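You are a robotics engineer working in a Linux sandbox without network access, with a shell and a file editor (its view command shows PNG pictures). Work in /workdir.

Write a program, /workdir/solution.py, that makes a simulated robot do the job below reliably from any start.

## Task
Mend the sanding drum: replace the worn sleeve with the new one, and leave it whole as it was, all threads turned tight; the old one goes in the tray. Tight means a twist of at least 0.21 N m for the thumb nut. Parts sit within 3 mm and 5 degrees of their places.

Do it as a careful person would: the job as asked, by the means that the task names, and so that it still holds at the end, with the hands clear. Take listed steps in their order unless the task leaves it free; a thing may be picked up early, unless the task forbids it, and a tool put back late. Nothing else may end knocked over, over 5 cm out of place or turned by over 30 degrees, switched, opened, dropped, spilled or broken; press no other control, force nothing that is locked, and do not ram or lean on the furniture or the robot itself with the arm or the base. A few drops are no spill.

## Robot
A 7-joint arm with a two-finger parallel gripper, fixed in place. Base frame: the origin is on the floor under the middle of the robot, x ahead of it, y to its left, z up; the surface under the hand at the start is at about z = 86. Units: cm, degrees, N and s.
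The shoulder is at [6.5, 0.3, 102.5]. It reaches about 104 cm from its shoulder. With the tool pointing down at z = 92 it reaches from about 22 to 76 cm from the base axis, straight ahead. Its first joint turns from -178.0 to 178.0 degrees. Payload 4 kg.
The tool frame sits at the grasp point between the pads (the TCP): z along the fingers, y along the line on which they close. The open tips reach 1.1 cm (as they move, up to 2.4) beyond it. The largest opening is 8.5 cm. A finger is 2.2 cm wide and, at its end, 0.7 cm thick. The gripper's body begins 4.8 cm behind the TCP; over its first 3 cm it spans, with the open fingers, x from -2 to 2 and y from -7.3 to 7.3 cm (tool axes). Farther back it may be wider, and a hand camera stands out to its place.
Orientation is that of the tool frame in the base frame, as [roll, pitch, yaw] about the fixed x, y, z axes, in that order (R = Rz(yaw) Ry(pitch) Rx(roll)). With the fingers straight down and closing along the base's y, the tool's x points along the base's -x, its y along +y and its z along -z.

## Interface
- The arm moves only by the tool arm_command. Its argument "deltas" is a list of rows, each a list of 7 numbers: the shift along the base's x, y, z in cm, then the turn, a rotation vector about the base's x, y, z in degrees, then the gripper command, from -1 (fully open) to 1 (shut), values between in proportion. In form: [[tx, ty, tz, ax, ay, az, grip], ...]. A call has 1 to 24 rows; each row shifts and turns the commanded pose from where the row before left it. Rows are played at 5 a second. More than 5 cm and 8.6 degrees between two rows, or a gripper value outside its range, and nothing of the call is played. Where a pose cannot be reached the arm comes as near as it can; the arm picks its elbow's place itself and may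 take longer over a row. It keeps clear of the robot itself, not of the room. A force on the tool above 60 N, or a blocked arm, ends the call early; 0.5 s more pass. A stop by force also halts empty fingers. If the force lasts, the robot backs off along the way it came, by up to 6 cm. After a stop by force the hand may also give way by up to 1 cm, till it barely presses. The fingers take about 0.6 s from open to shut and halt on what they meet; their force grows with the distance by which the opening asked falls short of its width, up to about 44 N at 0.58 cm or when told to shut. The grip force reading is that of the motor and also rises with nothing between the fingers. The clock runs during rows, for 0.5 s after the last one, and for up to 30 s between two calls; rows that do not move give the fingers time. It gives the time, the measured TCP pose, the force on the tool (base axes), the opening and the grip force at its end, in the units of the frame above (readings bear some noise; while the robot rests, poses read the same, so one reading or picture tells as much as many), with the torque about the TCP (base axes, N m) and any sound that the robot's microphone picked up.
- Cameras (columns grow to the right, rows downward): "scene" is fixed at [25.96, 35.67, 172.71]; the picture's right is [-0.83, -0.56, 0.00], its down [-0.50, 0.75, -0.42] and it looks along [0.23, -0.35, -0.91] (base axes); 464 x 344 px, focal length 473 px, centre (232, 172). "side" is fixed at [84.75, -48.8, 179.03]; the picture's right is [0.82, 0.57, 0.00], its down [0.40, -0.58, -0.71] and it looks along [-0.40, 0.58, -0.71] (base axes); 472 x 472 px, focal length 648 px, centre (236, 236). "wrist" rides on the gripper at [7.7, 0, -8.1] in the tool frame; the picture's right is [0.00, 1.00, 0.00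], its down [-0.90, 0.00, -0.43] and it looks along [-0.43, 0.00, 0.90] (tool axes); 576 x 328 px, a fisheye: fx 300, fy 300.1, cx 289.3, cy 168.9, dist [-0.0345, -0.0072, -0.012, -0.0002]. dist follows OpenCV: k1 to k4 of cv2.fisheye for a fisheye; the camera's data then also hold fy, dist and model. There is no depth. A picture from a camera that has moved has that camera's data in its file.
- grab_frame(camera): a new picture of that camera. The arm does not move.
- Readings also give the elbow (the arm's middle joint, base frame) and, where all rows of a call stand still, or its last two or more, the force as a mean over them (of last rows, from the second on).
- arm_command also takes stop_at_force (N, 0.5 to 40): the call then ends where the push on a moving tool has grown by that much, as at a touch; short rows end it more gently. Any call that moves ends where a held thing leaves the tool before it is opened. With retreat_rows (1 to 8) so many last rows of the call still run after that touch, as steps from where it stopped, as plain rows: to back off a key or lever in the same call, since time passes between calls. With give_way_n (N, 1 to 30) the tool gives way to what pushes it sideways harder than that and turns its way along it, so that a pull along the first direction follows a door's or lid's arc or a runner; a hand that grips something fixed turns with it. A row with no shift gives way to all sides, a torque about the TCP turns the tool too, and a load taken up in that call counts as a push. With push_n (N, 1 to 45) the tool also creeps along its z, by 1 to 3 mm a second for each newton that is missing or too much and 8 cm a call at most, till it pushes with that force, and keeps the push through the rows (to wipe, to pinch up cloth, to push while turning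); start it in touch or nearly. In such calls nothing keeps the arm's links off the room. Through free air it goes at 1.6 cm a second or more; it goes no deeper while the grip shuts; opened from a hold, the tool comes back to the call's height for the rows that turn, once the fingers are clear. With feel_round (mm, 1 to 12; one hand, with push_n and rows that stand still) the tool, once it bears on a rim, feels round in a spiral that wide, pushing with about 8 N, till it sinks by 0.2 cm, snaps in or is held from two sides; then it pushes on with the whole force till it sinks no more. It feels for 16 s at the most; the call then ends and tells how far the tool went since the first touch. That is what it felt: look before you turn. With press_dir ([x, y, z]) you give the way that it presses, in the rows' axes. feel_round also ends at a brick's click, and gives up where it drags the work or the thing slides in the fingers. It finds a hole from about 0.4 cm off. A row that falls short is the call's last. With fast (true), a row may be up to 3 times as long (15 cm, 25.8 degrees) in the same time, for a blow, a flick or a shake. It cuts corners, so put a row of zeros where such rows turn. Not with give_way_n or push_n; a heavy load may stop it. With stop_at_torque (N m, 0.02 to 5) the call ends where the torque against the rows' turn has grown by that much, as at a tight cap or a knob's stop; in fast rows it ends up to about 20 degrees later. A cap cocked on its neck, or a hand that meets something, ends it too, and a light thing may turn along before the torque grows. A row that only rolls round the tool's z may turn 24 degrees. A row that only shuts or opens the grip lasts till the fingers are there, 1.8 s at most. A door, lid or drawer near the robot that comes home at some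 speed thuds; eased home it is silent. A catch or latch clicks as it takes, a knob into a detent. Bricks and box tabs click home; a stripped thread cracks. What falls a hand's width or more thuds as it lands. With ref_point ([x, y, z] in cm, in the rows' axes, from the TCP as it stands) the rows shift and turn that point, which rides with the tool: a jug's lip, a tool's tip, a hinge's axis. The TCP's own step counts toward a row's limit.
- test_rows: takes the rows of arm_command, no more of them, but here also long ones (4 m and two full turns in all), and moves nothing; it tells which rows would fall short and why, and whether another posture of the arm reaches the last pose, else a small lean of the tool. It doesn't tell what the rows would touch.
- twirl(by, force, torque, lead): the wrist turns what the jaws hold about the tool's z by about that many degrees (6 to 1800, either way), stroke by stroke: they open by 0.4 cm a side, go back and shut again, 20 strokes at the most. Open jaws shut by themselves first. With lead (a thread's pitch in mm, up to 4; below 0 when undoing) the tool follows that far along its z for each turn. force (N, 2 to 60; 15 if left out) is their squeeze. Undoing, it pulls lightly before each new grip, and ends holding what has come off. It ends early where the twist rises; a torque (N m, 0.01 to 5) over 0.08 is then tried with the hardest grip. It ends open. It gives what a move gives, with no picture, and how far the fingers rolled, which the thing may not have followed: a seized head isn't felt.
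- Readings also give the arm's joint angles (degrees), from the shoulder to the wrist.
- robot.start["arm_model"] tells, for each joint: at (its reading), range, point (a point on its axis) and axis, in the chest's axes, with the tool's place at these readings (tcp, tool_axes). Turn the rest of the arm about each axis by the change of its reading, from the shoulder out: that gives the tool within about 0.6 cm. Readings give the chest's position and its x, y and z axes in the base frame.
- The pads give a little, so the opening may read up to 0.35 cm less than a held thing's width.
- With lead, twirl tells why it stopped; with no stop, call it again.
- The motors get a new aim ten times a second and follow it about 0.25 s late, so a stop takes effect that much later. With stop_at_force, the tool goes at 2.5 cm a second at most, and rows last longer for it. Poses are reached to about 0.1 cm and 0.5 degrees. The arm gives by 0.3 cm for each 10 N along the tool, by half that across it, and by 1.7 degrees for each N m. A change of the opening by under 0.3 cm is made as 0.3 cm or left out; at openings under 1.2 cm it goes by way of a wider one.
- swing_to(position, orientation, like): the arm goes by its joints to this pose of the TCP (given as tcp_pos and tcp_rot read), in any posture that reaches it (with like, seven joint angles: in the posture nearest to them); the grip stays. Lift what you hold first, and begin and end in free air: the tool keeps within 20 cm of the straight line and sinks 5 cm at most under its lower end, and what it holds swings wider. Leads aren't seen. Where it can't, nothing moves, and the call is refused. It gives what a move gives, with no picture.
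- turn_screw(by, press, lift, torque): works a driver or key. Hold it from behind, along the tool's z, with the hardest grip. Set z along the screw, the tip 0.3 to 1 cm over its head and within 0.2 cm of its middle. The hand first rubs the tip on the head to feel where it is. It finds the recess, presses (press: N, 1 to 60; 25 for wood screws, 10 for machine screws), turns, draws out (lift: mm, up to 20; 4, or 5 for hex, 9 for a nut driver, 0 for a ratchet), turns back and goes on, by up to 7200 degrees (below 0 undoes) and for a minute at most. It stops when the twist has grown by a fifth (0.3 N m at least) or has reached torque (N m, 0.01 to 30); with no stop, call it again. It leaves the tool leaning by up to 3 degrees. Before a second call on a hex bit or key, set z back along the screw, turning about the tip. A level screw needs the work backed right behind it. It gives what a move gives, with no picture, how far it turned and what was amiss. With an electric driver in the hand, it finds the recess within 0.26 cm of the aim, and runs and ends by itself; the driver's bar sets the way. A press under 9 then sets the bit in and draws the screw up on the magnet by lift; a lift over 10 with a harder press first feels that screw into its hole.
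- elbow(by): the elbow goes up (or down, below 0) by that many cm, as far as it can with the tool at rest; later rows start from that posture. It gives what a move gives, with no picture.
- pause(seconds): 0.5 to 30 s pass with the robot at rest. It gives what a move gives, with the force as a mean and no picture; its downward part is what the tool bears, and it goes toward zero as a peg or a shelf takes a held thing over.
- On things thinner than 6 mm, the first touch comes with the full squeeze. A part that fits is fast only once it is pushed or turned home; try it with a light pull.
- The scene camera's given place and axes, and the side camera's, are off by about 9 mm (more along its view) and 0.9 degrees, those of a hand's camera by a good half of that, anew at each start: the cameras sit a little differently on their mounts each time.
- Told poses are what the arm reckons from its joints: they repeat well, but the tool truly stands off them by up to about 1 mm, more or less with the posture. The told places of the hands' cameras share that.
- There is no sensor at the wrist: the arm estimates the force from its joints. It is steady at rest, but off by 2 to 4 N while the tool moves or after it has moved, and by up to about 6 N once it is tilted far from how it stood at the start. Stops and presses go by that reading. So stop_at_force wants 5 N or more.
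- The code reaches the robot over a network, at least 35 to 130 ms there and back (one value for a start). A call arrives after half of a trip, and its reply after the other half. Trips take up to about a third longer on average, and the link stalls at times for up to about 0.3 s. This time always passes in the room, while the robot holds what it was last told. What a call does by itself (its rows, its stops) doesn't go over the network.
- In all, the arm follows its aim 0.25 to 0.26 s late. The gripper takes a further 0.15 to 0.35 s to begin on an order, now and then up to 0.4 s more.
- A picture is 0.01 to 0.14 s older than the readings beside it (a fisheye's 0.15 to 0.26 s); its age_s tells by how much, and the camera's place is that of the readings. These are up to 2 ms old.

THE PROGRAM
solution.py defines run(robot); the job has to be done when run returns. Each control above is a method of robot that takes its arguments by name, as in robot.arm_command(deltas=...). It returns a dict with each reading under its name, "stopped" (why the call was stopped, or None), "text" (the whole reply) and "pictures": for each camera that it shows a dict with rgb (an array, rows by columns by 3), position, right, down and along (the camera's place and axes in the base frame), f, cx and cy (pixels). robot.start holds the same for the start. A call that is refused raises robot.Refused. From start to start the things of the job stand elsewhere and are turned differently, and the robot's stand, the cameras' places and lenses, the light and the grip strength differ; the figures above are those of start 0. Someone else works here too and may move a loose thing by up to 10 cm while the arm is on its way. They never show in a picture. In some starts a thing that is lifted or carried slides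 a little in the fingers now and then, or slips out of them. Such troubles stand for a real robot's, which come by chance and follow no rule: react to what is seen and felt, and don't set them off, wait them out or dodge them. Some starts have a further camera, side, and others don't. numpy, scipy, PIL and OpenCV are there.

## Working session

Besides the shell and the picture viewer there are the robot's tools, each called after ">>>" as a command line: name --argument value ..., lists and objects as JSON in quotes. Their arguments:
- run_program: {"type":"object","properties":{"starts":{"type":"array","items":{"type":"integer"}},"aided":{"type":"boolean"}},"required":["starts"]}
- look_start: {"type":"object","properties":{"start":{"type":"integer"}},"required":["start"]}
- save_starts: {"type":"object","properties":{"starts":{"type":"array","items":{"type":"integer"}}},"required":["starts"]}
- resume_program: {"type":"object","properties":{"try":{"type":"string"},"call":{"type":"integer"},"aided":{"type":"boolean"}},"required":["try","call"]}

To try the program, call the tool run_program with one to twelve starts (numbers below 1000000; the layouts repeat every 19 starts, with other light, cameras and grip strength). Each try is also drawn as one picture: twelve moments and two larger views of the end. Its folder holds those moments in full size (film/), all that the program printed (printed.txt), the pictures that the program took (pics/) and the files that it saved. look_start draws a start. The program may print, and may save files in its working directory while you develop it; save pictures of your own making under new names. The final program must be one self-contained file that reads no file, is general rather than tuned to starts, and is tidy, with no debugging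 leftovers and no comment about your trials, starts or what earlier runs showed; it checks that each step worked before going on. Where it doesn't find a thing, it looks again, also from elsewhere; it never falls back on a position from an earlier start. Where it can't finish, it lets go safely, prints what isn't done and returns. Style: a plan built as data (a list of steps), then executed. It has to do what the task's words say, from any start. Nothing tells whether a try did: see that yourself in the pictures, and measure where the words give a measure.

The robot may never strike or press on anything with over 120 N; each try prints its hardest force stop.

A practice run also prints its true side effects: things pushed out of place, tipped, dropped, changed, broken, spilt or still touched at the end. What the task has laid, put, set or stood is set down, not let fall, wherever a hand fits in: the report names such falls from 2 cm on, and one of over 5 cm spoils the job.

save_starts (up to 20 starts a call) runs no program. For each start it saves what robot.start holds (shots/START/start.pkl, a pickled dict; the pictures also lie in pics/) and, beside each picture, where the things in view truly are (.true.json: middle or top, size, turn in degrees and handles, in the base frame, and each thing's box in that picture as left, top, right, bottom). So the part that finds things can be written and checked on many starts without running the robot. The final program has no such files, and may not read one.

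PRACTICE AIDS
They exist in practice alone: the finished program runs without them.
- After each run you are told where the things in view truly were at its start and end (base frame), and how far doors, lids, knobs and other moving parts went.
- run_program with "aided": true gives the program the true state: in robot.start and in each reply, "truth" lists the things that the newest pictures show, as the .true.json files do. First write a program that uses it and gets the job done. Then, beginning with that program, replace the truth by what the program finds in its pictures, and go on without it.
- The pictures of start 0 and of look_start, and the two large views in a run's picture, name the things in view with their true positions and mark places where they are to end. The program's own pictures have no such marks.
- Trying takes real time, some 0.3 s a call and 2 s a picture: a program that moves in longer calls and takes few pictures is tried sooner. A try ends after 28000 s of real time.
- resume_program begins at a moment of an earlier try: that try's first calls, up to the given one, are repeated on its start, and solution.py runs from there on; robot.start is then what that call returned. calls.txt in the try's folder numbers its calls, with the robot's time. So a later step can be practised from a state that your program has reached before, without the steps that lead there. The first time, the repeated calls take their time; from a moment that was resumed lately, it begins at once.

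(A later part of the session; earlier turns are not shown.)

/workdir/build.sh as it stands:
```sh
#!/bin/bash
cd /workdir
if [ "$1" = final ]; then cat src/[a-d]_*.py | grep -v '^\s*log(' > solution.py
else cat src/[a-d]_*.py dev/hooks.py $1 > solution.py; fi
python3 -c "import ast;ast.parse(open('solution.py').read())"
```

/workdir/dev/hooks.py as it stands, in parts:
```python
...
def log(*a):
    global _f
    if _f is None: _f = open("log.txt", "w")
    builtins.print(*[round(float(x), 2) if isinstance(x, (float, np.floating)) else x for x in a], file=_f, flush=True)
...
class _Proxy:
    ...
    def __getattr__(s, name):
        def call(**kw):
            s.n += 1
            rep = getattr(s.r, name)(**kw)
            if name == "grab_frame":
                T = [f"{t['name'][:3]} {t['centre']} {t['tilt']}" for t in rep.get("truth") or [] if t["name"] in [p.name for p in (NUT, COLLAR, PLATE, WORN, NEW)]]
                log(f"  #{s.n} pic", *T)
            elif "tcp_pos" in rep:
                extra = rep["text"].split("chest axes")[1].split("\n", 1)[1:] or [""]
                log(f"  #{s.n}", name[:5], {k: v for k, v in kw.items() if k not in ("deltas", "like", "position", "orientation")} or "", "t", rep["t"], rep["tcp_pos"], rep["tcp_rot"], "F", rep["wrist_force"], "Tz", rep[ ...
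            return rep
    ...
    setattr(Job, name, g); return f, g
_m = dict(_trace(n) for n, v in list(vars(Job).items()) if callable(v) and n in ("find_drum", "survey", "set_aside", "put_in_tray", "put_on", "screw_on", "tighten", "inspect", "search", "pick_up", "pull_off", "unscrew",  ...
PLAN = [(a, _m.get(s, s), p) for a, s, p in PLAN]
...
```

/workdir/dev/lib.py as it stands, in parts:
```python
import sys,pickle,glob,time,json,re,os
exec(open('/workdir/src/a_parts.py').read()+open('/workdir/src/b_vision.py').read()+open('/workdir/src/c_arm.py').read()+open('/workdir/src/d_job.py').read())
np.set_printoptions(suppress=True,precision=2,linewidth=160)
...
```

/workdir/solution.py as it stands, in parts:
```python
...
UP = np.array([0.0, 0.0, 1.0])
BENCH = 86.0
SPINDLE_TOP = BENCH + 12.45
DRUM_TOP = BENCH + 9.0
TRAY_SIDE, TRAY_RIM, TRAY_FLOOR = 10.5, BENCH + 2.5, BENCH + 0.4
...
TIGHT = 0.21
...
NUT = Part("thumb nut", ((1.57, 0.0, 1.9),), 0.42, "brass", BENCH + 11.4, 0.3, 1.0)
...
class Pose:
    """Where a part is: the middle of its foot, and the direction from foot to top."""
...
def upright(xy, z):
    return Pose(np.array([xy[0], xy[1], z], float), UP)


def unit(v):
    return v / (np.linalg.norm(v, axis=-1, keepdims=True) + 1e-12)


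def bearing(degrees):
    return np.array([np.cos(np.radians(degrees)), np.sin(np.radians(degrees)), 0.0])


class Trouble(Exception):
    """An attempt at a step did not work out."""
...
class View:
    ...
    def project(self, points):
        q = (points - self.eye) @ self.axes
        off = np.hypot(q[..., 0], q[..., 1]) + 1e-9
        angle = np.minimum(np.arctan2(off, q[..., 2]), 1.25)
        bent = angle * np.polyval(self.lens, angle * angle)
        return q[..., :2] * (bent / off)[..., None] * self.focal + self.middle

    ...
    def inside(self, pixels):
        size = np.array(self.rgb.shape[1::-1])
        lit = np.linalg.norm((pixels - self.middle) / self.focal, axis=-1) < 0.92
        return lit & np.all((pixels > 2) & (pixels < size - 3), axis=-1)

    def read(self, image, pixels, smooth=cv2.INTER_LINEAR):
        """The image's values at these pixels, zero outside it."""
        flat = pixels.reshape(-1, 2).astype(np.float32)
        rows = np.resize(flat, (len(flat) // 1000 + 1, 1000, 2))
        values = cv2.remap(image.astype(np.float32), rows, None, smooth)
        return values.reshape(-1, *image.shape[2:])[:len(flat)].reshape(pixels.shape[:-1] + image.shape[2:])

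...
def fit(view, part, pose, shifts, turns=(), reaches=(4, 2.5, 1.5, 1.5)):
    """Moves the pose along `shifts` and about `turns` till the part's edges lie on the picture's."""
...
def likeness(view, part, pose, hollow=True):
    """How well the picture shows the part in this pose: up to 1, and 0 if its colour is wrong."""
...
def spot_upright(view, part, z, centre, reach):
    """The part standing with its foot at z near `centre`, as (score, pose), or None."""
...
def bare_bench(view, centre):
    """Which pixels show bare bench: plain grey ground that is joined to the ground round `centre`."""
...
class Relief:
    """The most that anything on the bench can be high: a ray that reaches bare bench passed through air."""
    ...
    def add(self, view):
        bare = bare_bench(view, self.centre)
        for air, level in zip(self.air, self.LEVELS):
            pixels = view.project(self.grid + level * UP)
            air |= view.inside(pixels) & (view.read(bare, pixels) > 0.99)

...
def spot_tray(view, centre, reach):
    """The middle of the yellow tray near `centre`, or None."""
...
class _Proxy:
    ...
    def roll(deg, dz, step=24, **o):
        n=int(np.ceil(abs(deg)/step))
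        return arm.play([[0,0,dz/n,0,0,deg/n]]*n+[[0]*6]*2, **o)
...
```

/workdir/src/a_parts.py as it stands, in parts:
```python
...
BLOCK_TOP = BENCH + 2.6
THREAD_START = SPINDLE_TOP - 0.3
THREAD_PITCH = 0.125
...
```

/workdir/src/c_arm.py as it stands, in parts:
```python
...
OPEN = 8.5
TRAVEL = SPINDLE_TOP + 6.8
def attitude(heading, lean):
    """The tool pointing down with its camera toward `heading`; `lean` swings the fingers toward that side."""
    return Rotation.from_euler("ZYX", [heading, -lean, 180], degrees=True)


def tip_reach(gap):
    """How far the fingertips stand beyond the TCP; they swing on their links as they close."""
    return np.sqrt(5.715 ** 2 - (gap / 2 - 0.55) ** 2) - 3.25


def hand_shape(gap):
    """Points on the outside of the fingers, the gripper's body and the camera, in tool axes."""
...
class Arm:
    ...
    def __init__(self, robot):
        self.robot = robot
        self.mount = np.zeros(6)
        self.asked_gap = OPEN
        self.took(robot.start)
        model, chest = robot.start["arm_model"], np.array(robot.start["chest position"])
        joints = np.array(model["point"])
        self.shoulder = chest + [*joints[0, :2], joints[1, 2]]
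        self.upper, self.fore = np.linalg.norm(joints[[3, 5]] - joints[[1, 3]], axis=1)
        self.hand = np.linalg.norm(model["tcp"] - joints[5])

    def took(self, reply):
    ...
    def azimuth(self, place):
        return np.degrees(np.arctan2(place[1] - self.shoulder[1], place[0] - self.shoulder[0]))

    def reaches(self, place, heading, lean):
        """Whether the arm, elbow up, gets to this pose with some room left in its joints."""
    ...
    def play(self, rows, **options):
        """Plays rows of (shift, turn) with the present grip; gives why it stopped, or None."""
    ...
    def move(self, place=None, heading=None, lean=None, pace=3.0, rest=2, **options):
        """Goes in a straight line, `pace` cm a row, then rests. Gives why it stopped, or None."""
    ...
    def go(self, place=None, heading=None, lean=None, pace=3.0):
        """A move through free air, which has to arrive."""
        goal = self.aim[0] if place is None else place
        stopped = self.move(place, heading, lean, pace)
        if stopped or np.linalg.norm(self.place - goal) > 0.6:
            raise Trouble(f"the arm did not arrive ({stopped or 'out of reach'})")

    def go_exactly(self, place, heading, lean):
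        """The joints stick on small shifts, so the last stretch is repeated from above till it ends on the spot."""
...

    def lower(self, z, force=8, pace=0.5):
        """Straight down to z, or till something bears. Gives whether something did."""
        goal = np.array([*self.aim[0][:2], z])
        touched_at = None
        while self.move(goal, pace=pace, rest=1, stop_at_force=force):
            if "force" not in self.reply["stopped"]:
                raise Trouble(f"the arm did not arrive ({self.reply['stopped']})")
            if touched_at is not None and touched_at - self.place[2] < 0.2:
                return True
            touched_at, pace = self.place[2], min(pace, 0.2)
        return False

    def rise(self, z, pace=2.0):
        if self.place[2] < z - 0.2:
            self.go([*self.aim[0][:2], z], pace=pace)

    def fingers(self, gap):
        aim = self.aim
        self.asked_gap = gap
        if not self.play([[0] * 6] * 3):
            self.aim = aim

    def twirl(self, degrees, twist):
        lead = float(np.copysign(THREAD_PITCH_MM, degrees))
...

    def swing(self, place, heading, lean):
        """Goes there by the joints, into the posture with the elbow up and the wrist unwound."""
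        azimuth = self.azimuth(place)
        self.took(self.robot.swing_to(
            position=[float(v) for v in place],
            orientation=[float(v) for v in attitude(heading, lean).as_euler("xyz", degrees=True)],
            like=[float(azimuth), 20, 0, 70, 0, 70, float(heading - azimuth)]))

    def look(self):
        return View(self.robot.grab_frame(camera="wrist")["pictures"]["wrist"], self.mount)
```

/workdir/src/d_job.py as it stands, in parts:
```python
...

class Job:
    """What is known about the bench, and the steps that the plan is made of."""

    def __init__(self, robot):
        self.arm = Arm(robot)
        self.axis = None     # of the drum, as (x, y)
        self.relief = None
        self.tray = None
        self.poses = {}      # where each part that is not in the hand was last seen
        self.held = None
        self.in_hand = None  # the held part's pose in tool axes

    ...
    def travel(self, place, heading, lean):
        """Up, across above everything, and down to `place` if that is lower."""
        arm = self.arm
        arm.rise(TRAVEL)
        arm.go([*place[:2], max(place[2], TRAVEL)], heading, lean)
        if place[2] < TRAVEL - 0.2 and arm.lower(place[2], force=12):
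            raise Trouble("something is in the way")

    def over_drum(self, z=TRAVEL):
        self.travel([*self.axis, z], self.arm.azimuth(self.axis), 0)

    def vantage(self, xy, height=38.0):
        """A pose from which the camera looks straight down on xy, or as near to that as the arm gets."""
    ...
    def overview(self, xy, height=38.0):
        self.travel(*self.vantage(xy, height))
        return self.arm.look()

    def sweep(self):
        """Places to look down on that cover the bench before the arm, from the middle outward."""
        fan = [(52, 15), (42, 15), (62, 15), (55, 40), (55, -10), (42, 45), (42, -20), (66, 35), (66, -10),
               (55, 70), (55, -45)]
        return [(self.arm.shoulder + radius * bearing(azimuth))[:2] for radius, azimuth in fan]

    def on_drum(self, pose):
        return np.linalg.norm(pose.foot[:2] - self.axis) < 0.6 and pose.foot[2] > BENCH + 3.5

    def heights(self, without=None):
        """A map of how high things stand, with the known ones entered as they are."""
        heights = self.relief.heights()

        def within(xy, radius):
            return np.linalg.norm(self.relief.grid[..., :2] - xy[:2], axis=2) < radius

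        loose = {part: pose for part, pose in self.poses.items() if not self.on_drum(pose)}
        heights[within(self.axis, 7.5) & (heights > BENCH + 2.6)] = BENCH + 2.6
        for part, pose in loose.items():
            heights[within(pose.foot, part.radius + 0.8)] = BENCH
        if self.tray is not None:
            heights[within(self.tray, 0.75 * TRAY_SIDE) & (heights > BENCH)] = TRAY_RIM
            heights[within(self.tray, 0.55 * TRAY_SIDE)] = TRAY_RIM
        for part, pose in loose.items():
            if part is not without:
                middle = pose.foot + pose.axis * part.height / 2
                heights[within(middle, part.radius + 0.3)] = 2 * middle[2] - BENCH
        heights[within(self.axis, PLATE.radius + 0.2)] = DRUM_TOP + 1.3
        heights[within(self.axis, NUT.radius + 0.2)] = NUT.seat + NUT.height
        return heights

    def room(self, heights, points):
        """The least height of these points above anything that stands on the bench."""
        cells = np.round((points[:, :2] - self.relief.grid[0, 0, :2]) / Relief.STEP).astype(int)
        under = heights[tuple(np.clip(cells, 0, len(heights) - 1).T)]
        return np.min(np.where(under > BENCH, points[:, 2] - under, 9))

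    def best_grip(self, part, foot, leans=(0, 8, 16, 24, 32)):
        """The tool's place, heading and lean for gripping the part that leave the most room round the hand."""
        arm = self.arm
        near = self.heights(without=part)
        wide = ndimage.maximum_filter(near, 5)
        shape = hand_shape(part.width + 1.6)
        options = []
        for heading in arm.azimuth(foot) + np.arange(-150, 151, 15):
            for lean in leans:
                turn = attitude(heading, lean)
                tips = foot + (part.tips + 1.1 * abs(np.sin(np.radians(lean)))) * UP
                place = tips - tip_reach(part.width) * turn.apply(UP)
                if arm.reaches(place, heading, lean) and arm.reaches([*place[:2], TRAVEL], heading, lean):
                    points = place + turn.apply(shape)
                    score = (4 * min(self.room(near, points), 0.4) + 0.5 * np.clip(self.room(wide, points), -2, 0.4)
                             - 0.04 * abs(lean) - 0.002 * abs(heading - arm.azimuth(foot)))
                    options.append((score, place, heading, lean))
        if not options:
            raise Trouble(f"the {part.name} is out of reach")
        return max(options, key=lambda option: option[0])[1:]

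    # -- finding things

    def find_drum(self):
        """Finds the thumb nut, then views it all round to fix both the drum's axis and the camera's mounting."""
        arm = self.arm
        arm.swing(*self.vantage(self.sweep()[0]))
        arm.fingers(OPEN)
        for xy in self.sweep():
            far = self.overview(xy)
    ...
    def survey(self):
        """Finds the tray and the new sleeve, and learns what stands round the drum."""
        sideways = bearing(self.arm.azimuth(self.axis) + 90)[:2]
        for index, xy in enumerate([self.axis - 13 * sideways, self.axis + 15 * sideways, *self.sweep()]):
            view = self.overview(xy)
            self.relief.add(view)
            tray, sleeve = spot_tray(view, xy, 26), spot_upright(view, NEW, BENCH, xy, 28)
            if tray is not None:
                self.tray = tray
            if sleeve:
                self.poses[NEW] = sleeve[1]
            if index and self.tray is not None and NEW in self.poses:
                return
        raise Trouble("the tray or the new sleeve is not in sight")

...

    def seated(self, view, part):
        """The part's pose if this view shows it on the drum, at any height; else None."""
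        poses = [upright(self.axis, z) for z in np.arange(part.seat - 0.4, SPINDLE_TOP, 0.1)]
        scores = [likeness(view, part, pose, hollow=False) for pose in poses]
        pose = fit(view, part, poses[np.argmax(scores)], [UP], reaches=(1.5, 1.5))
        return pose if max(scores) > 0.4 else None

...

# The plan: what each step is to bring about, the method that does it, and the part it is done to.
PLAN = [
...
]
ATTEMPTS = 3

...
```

View /workdir/dev/t.png

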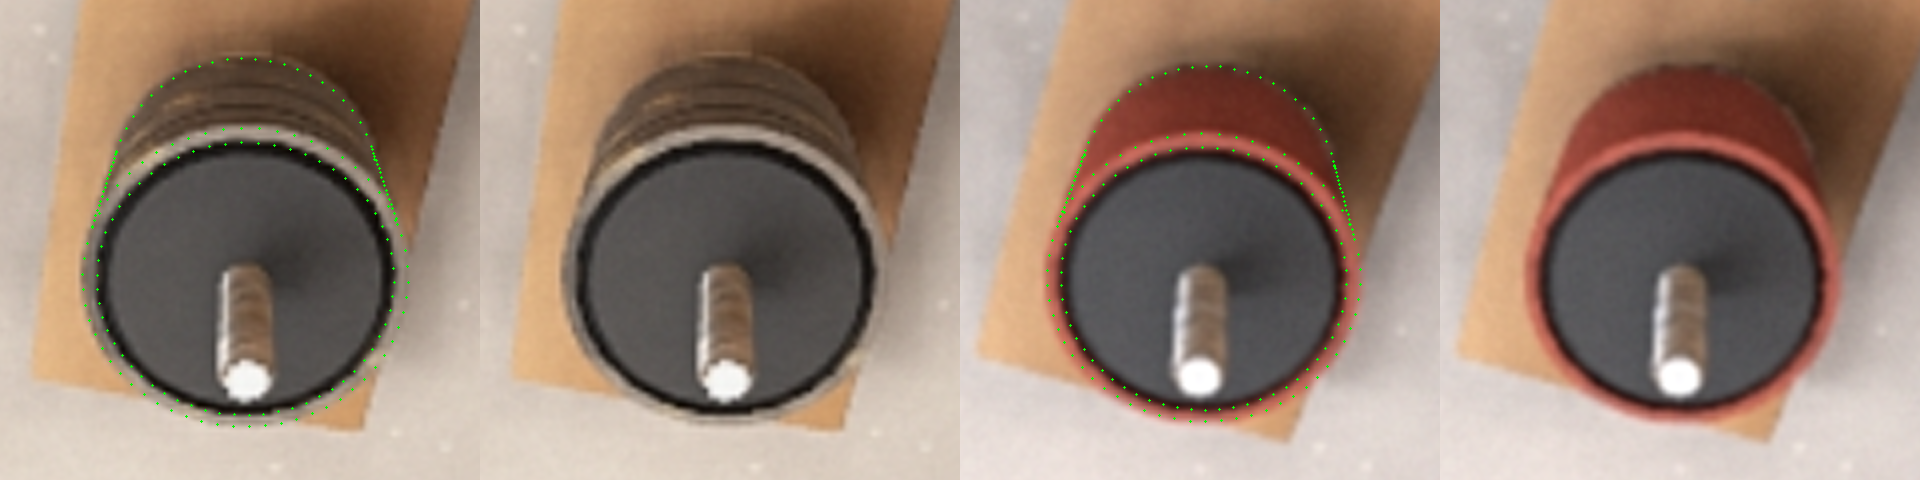

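```bash
cd /workdir && python3 - <<'EOF'
def sub(p,*pairs):
    s=open(p).read()
    for a,b in pairs:
        assert s.count(a)==1,(p,a,s.count(a))
        s=s.replace(a,b)
    open(p,'w').write(s)
s=open('src/c_arm.py').read()
a=s.index('    def lower(self'); b=s.index('    def rise(')
s=s[:a]+'''    def roll(self, heading, z=None, step=24, **options):
        """Turns the upright tool about its own axis. Gives why it stopped, or None."""
        start, turn = self.aim
        goal = start if z is None else np.array([*start[:2], z])
        count = max(int(np.ceil(abs(heading - self.heading) / step)), 1)
        square = [0, 0, 0, *(attitude(self.heading, 0) * turn.inv()).as_rotvec(degrees=True)]
        row = np.array([*(goal - start), 0, 0, heading - self.heading]) / count
        stopped = self.play([square] + [row] * count + [[0] * 6] * 2, **options)
        if not stopped and "push_n" not in options:
            self.aim = goal, attitude(heading, 0)
        return stopped

    def lower(self, z, force=8, pace=0.5):
        """Straight down to z, or till something bears. Gives whether something did."""
        goal = np.array([*self.aim[0][:2], z])
        touched_at = None
        while self.move(goal, pace=pace, stop_at_force=force):
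            if "force" not in self.reply["stopped"]:
                raise Trouble(f"the arm did not arrive ({self.reply['stopped']})")
            if touched_at is not None and touched_at - self.place[2] < 0.2:
                return True
            touched_at, pace = self.place[2], min(pace, 0.2)
        return self.place[2] > z + (0.25 if touched_at is None else 0.12)

'''+s[b:]
a=s.index('    def fingers('); b=s.index('    def swing(')
s=s[:a]+'''    def fingers(self, gap):
        if gap != self.asked_gap:
            aim, self.asked_gap = self.aim, gap
            if not self.play([[0] * 6] * 3) and np.linalg.norm(self.place - aim[0]) < 0.12:
                self.aim = aim

'''+s[b:]
s=s.replace("self.asked_gap = OPEN\n        self.took(robot.start)","self.took(robot.start)\n        self.asked_gap = self.gap")
open('src/c_arm.py','w').write(s)

s=open('src/d_job.py').read()
a=s.index('    def best_grip('); b=s.index('    # -- finding things')
s=s[:a]+'''    def best_grip(self, part, foot, leans=(0, 8, 16, 24, 32)):
        """The tool's place, heading and lean for gripping the part that leave the most room round the hand."""
        arm = self.arm
        near = self.heights(without=part)
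        wide = ndimage.maximum_filter(near, 5)
        shape = hand_shape(part.width + 1.6)
        options = []
        for heading in arm.azimuth(foot) + np.arange(-150, 151, 15):
            for lean in leans:
                turn = attitude(heading, lean)
                tips = foot + (part.tips + 1.1 * abs(np.sin(np.radians(lean)))) * UP
                place = tips - tip_reach(part.width) * turn.apply(UP)
                if arm.reaches(place, heading, lean) and arm.reaches([*place[:2], TRAVEL], heading, lean):
                    points = place + turn.apply(shape)
                    score = (4 * min(self.room(near, points), 0.4) + 0.5 * np.clip(self.room(wide, points), -2, 0.4)
                             - 0.04 * abs(lean) - 0.002 * abs(heading - arm.azimuth(foot))
                             - 0.002 * abs(heading - arm.heading))
                    if self.room(near, points) > -0.8:
                        options.append((score, place, heading, lean))
        if not options:
            raise Trouble(f"there is no room for the hand at the {part.name}")
        return max(options, key=lambda option: option[0])[1:]

'''+s[b:]
s=s.replace('''        self.travel(*self.vantage(xy, height))
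        return self.arm.look()
''','''        self.travel(*self.vantage(xy, height))
        view = self.arm.look()
        if self.relief:
            self.relief.add(view)
        return view
''').replace("            view = self.overview(xy)\n            self.relief.add(view)\n","            view = self.overview(xy)\n")
s=s.replace("heights[within(self.axis, 7.5) & (heights > BENCH + 2.6)] = BENCH + 2.6","heights[within(self.axis, 7.5) & (heights > BLOCK_TOP)] = BLOCK_TOP")
s=s.replace("        self.held = None\n        self.in_hand","        self.lost = set()    # parts that are no longer there\n        self.held = None\n        self.in_hand",1)
s=s.replace("for part, pose in self.poses.items() if not self.on_drum(pose)}","for part, pose in self.poses.items()\n                 if part not in self.lost and not self.on_drum(pose)}")
a=s.index('    def seated(')
s=s[:a]+'''    def look_on_drum(self, part):
        """The part's pose if it is on the drum, at any height; else None. Ends with the hand above the drum."""
        self.over_drum()
        view = self.arm.look()
        poses = [upright(self.axis, z) for z in np.arange(part.seat - 0.3, SPINDLE_TOP + 0.1, 0.1)]
        scores = [likeness(view, part, pose, hollow=False) for pose in poses]
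        z = fit(view, part, poses[np.argmax(scores)], [UP], reaches=(1.5, 1.5)).foot[2]
        log("on drum", part.name, max(scores), z - part.seat)
        if max(scores) < 0.38:
            return None
        return upright(self.axis, part.seat if z - part.seat < (0.5 if part.bore > 1 else 0.2) else z)

    def close_look(self, part, guess):
        """Goes above where the part would be gripped, and gives its pose if it is seen there; else None."""
        for _ in range(3):
            self.poses[part] = guess
            self.lost.discard(part)
            place, heading, lean = self.best_grip(part, guess.foot)
            self.travel(place + 6 * UP, heading, lean)
            view = self.arm.look()
            seen = next(filter(None, (spot_upright(view, part, guess.foot[2], guess.foot, r) for r in (1.5, 12))), None)
            log("close", part.name, seen and seen[0], seen and seen[1].foot)
            if not seen:
                return None
            if np.linalg.norm(seen[1].foot - guess.foot) < 1:
                break
            guess = seen[1]
        return seen[1]

    def locate(self, part):
        """Looks for a part where it was last seen, then all round. Ends with the open hand above it."""
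        last = self.poses[part]
        self.arm.fingers(part.width + 1.6)

        def looks():
            if np.linalg.norm(last.foot[:2] - self.axis) < 3:
                yield self.look_on_drum(part)
            elif part not in self.lost:
                yield self.close_look(part, last)
            self.lost.add(part)
            for xy in [last.foot[:2], *self.sweep()[:2]]:
                seen = spot_upright(self.overview(xy, 32), part, BENCH, xy, 22)
                yield seen and self.close_look(part, seen[1])
            yield self.look_on_drum(part)

        pose = next(filter(None, looks()), None)
        self.poses[part] = pose or last
        if pose is None:
            self.lost.add(part)
            raise Trouble(f"the {part.name} is not in sight")
        self.lost.discard(part)
        return pose

    # -- holding things

    def carried(self):
        """The held part's pose as it was last measured in the hand."""
        arm = self.arm
        return Pose(arm.place + arm.turn.apply(self.in_hand.foot), arm.turn.apply(self.in_hand.axis))

    def carry(self, part, pose):
        back = self.arm.turn.inv()
        self.held, self.in_hand = part, Pose(back.apply(pose.foot - self.arm.place), back.apply(pose.axis))
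        self.poses.pop(part, None)

    def pinch(self, part):
        arm = self.arm
        arm.fingers(part.width - part.squeeze)
        if abs(arm.gap - part.width) > 0.35 or arm.reply["gripper_force"] < 5:
            arm.fingers(part.width + 1.6)
            raise Trouble(f"the fingers did not close on the {part.name}")

    def close_on(self, part, pose):
        """Grips the part, which the fingers stand round, and notes how it sits between them."""
        arm = self.arm
        self.pinch(part)
        sideways = unit(arm.turn.apply([0, 1, 0]) * [1, 1, 0])
        pose = Pose(pose.foot - ((pose.foot - arm.place) @ sideways) * sideways, pose.axis)
        self.carry(part, fit(arm.look(), part, pose, np.eye(3)[:2]))

    def check_hold(self):
        """Measures the held part anew, since it may have slid, and gives its pose."""
        arm, part, pose = self.arm, self.held, self.carried()
        if abs(arm.gap - part.width) < 0.4:
            view = arm.look()
            ahead, sideways, down = arm.turn.as_matrix().T
            kept = fit(view, part, pose, [ahead, sideways], reaches=(2.5, 1.5))
            starts = [Pose(pose.foot + drop * down + shift * ahead, pose.axis)
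                      for drop in np.arange(-0.4, 2, 0.2) for shift in (-0.4, -0.2, 0, 0.2, 0.4)]
            starts = [pose, max(starts, key=lambda start: likeness(view, part, start))]
            slid = max((fit(view, part, start, np.eye(3), [sideways]) for start in starts),
                       key=lambda found: likeness(view, part, found))
            steady = (np.linalg.norm(kept.foot - pose.foot) < 0.12
                      and likeness(view, part, kept) > likeness(view, part, slid) - 0.05)
            found = kept if steady else slid
            log("hold", part.name, "steady" if steady else "SLID", likeness(view, part, kept), arm.turn.inv().apply(kept.foot - pose.foot), "free", likeness(view, part, slid), arm.turn.inv().apply(slid.foot - pose.foot), self.pitch(slid), "foot", found.foot)
            if likeness(view, part, found) > 0.3:
                self.carry(part, found)
                return found
        self.poses[part], self.held = pose, None
        self.lost.add(part)
        raise Trouble(f"the {part.name} has slipped out of the fingers")

    def let_go(self, gap=1.6):
        part, pose = self.held, self.carried()
        self.arm.fingers(part.width + gap)
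        self.poses[part], self.held = pose, None

    def reach_round(self, part, pose):
        """Brings the open fingers down round a part that is on the drum."""
        arm = self.arm
        z = pose.foot[2] + part.tips + tip_reach(part.width)
        above = pose.foot[2] + part.height + tip_reach(part.width) + 0.5
        arm.go_exactly([*self.axis, max(above, SPINDLE_TOP + 2.8)], arm.azimuth(self.axis), 0)
        if arm.lower(z, pace=0.4):
            raise Trouble(f"the fingers do not get round the {part.name}")

    def wind_back(self, foot, sense):
        """Takes a new grip on the nut, whose foot is at this height, at the beginning of a stroke."""
        arm = self.arm
        arm.fingers(NUT.width + 1.1)
        place = np.array([*self.axis, foot + NUT.tips + tip_reach(NUT.width)])
        if np.linalg.norm(arm.aim[0] - place) > 0.02:
            arm.go(place)
        if arm.roll(arm.azimuth(self.axis) - sense * STROKE / 2):
            raise Trouble(f"the hand does not turn ({arm.reply['stopped']})")
        self.pinch(NUT)

    def stroke(self, sense, pull=0.0, **options):
        """Turns the gripped nut, off the spindle (sense 1) or onto it (-1), following its thread."""
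        arm = self.arm
        return arm.roll(arm.azimuth(self.axis) + sense * STROKE / 2, arm.aim[0][2] + sense * LEAD + pull, **options)

    def comes_free(self):
        """Pulls lightly at the gripped nut, and gives whether it came along."""
        arm = self.arm
        start = arm.place
        arm.move(arm.aim[0] + 1.2 * UP, pace=0.25, stop_at_force=10)
        return arm.place[2] > start[2] + 0.4

    def unscrew(self, pose):
        arm, foot = self.arm, pose.foot[2]
        self.reach_round(NUT, pose)
        for _ in range(STROKES):
            self.wind_back(foot, 1)
            self.stroke(1, pull=0.15)
            foot = min(foot + LEAD, THREAD_START)
            if foot > THREAD_START - 0.15 and self.comes_free():
                arm.rise(arm.place[2] + 1, pace=0.5)
                self.carry(NUT, upright(arm.place, arm.place[2] - NUT.tips - tip_reach(NUT.width)))
                return
        arm.fingers(NUT.width + 1.6)
        raise Trouble("the thumb nut does not come off")

    def pull_off(self, part, pose):
        """Draws a part up off the spindle, with a little turning where it drags."""
        arm = self.arm
        self.reach_round(part, pose)
        self.close_on(part, pose)
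        free = arm.place[2] + SPINDLE_TOP + 0.8 - pose.foot[2]
        heading = arm.heading
        for turn in (0, 12, -12, 12, -12, 12):
            if not arm.move([*arm.aim[0][:2], free], heading + turn, 0, pace=0.4, stop_at_force=20):
                return
            if "force" not in arm.reply["stopped"]:
                break
        self.let_go()
        raise Trouble(f"the {part.name} did not come off the spindle")

    def pick_up(self, part, pose):
        arm = self.arm
        place, heading, lean = self.best_grip(part, pose.foot)
        if abs(heading - arm.heading) > 5 or abs(lean - arm.lean) > 3:
            self.travel(place + 6 * UP, heading, lean)
        arm.go(place + (part.height - part.tips + 1) * UP, heading, lean, pace=1.5)
        if arm.lower(place[2], pace=0.4):
            raise Trouble(f"the fingers do not get round the {part.name}")
        seen = spot_upright(arm.look(), part, pose.foot[2], pose.foot, 1.0)
        if not seen or np.linalg.norm(seen[1].foot - pose.foot) > 0.4:
            raise Trouble(f"the {part.name} is no longer where it was")
        self.close_on(part, seen[1])
        arm.rise(arm.place[2] + 1.5, pace=0.7)

    def take(self, part):
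        """Gets the part into the hand, from wherever it is."""
        if self.held is not part:
            pose = self.locate(part)
            if not self.on_drum(pose):
                self.pick_up(part, pose)
            elif part is NUT:
                self.unscrew(pose)
            else:
                self.pull_off(part, pose)
        self.check_hold()

    # -- putting things down

    def free_place(self, part):
        """A bare stretch of bench near the drum with room for the part and the hand."""
        arm, grid = self.arm, self.relief.grid
        view = self.overview(self.axis - 2 * bearing(arm.azimuth(self.axis))[:2])
        pixels = view.project(grid)
        bare = view.inside(pixels) & (view.read(bare_bench(view, self.axis), pixels) > 0.5)
        margin = ndimage.distance_transform_edt(bare & (self.heights() <= BENCH)) * Relief.STEP - part.radius
        to_drum = np.linalg.norm(grid[..., :2] - self.axis, axis=2)
        to_arm = np.linalg.norm(grid[..., :2] - arm.shoulder[:2], axis=2)
        score = np.minimum(margin, 4.5) - 0.12 * abs(to_drum - 12) - 0.25 * np.maximum(abs(to_arm - 48) - 8, 0)
        score[(margin < 1.2) | (to_drum < 9) | (to_drum > 30)] = -np.inf
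        while np.isfinite(score.max()):
            place = grid[np.unravel_index(score.argmax(), score.shape)]
            try:
                self.best_grip(part, place, leans=(-4,))
                log("free place", part.name, place, margin[np.unravel_index(score.argmax(), score.shape)])
                return place
            except Trouble:
                score[np.linalg.norm(grid - place, axis=2) < 2] = -np.inf
        raise Trouble("there is no free place on the bench")

    def set_down(self, foot):
        """Stands the held part at `foot`, by touch."""
        arm, part = self.arm, self.held
        lean = arm.lean + self.pitch(self.carried())
        _, heading, lean = self.best_grip(part, foot, leans=(lean,))
        hang = attitude(heading, lean).apply(self.in_hand.foot)
        self.travel(foot - hang + 4 * UP, heading, lean)
        pose = self.check_hold()
        arm.go(arm.aim[0] + foot + 1.0 * UP - pose.foot, heading, lean + self.pitch(pose), pace=1.0)
        touched = arm.lower(arm.place[2] + foot[2] - 1.0 - self.carried().foot[2], force=6, pace=0.25)
        if not touched or self.carried().foot[2] > foot[2] + 0.6:
            raise Trouble(f"the {part.name} did not come to rest")
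        self.let_go()
        self.poses[part] = upright(self.poses[part].foot, foot[2])
        arm.rise(arm.place[2] + 6, pace=1.0)
        seen = spot_upright(arm.look(), part, foot[2], foot, 2.5)
        log("set", part.name, seen and seen[0])
        if not seen:
            raise Trouble(f"the {part.name} is not where it was put")
        self.poses[part] = seen[1]

    def pitch(self, pose):
        """By how much the hand has to lean for the held part to stand upright."""
        return np.degrees(np.arctan2(pose.axis @ bearing(self.arm.heading), pose.axis[2]))

    def set_aside(self, part):
        place = self.free_place(part)
        self.take(part)
        self.set_down(place)

    def find_tray(self):
        for xy in [self.tray, *self.sweep()]:
            tray = spot_tray(self.overview(xy), xy, 24)
            if tray is not None:
                self.tray = tray
                return
        raise Trouble("the tray is not in sight")

    def put_in_tray(self, part):
        self.take(part)
        self.find_tray()
        self.set_down(np.array([*self.tray, TRAY_FLOOR]))
        self.find_tray()
        if np.linalg.norm(self.poses[part].foot[:2] - self.tray) > TRAY_SIDE / 2 - part.radius + 0.5:
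            raise Trouble(f"the {part.name} is not in the tray")

    # -- putting it together

    def hold_over_spindle(self, heading, z):
        """Holds the part upright over the spindle with its foot at z."""
        arm = self.arm
        pitch = self.pitch(self.carried())
        lean = round(arm.lean) if abs(pitch) < 2 else arm.lean + pitch
        place = np.array([*self.axis, z]) - attitude(heading, lean).apply(self.in_hand.foot)
        arm.go_exactly(place, heading, lean)

    def thread_on(self, part, heading):
        """Lowers the held part onto the spindle till it bears."""
        arm = self.arm
        mouth = DRUM_TOP if part.bore > 1 else SPINDLE_TOP
        self.travel([*self.axis, TRAVEL], heading, arm.lean)
        self.check_hold()
        for feel in (False, False, True, True):
            for _ in range(3):
                self.hold_over_spindle(heading, mouth + 0.7)
                pose = self.check_hold()
                if np.linalg.norm(pose.foot[:2] - self.axis) < 0.09 and abs(self.pitch(pose)) < 2.5:
                    break
            hang = self.carried().foot[2] - arm.place[2]
            arm.lower(part.seat - 0.5 - hang, force=7, pace=0.25)
            log("threaded", part.name, arm.place[2] + hang)
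            if feel and arm.place[2] + hang > mouth - 0.18:
                arm.play([[0] * 6] * 3, push_n=8, feel_round=3)
                arm.lower(part.seat - 0.5 - hang, force=7, pace=0.25)
                log("felt", arm.place[2] + hang)
            if arm.place[2] + hang < mouth - (0.18 if part is NUT else 0.8):
                return
            pose = self.check_hold()
            ray = unit(pose.foot - arm.look().eye)
            borne = Pose(pose.foot + ray * (mouth - pose.foot[2]) / ray[2], pose.axis)
            log("borne", borne.foot)
            self.carry(part, borne)
            arm.rise(arm.place[2] + 0.8, pace=0.5)
        raise Trouble(f"the {part.name} does not go onto the spindle")

    def put_on(self, part):
        arm = self.arm
        self.take(part)
        self.thread_on(part, arm.azimuth(self.axis))
        if self.carried().foot[2] > part.seat + 0.2:
            arm.lower(arm.place[2] + part.seat - 0.5 - self.carried().foot[2], force=18, pace=0.2)
        self.let_go()
        pose = self.look_on_drum(part)
        if pose is None or pose.foot[2] > part.seat:
            raise Trouble(f"the {part.name} is not seated")
        self.poses[part] = pose

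    def run_down(self, foot):
        """Spins the nut down its thread till the twist rises or it must have come home."""
        for _ in range(STROKES):
            self.wind_back(max(foot, NUT.seat), -1)
            foot -= LEAD
            if self.stroke(-1, stop_at_torque=TIGHT + TWIST_DOUBT) or foot < NUT.seat - 4 * LEAD:
                break
        self.arm.fingers(NUT.width + 1.6)

    def resists(self, twist):
        """Turns the seated nut slowly with a new grip, and gives whether the twist rose by this much."""
        arm = self.arm
        arm.fingers(NUT.width + 1.1)
        arm.roll(arm.azimuth(self.axis) + 30)
        self.pinch(NUT)
        return "torque" in (arm.roll(arm.azimuth(self.axis) - 30, step=3, stop_at_torque=twist) or "")

    def screw_on(self, part):
        arm = self.arm
        self.take(part)
        self.thread_on(part, arm.azimuth(self.axis) + STROKE / 2)
        self.stroke(-1, push_n=6)
        if self.comes_free():
            raise Trouble(f"the thread of the {part.name} has not caught")
        self.let_go(1.1)
        self.poses[part] = upright(self.axis, THREAD_START)
        self.run_down(THREAD_START - LEAD)
        for _ in range(4):
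            pose = self.look_on_drum(part)
            if pose is None:
                break
            self.reach_round(part, pose)
            if pose.foot[2] == part.seat and sum(self.resists(TIGHT + TWIST_DOUBT) for _ in range(2)) == 2:
                arm.fingers(part.width + 1.6)
                self.poses[part] = pose
                return
            self.run_down(pose.foot[2])
        raise Trouble(f"the {part.name} is not screwed home")

    def stand_clear(self):
        self.overview(self.axis)


'''+s[s.index('# The plan:'):]
s=s.replace('''class Job:''','''STROKE = 240                        # how far the hand turns the nut with one grip
STROKES = 15                        # more than the thread is long
LEAD = THREAD_PITCH * STROKE / 360  # how far the nut travels in a stroke
TWIST_DOUBT = 0.2                   # by how much the wrist's reading of a twist can be off


class Job:''').replace("ATTEMPTS = 3","ATTEMPTS = 4")
open('src/d_job.py','w').write(s)
s=open('dev/hooks.py').read()
s=s.replace('"search", ','"locate", "run_down", ')
s=s.replace('''{t['centre']} {t['tilt']}"''','''{t['centre']} {t['tilt']}" + (f" y{t['yaw']:.0f}" if t['name'][0]=='t' else "")''')
open('dev/hooks.py','w').write(s)
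EOF
./build.sh; python3 -m pyflakes solution.py 2>/dev/null | head
```

```text
(no output)
```

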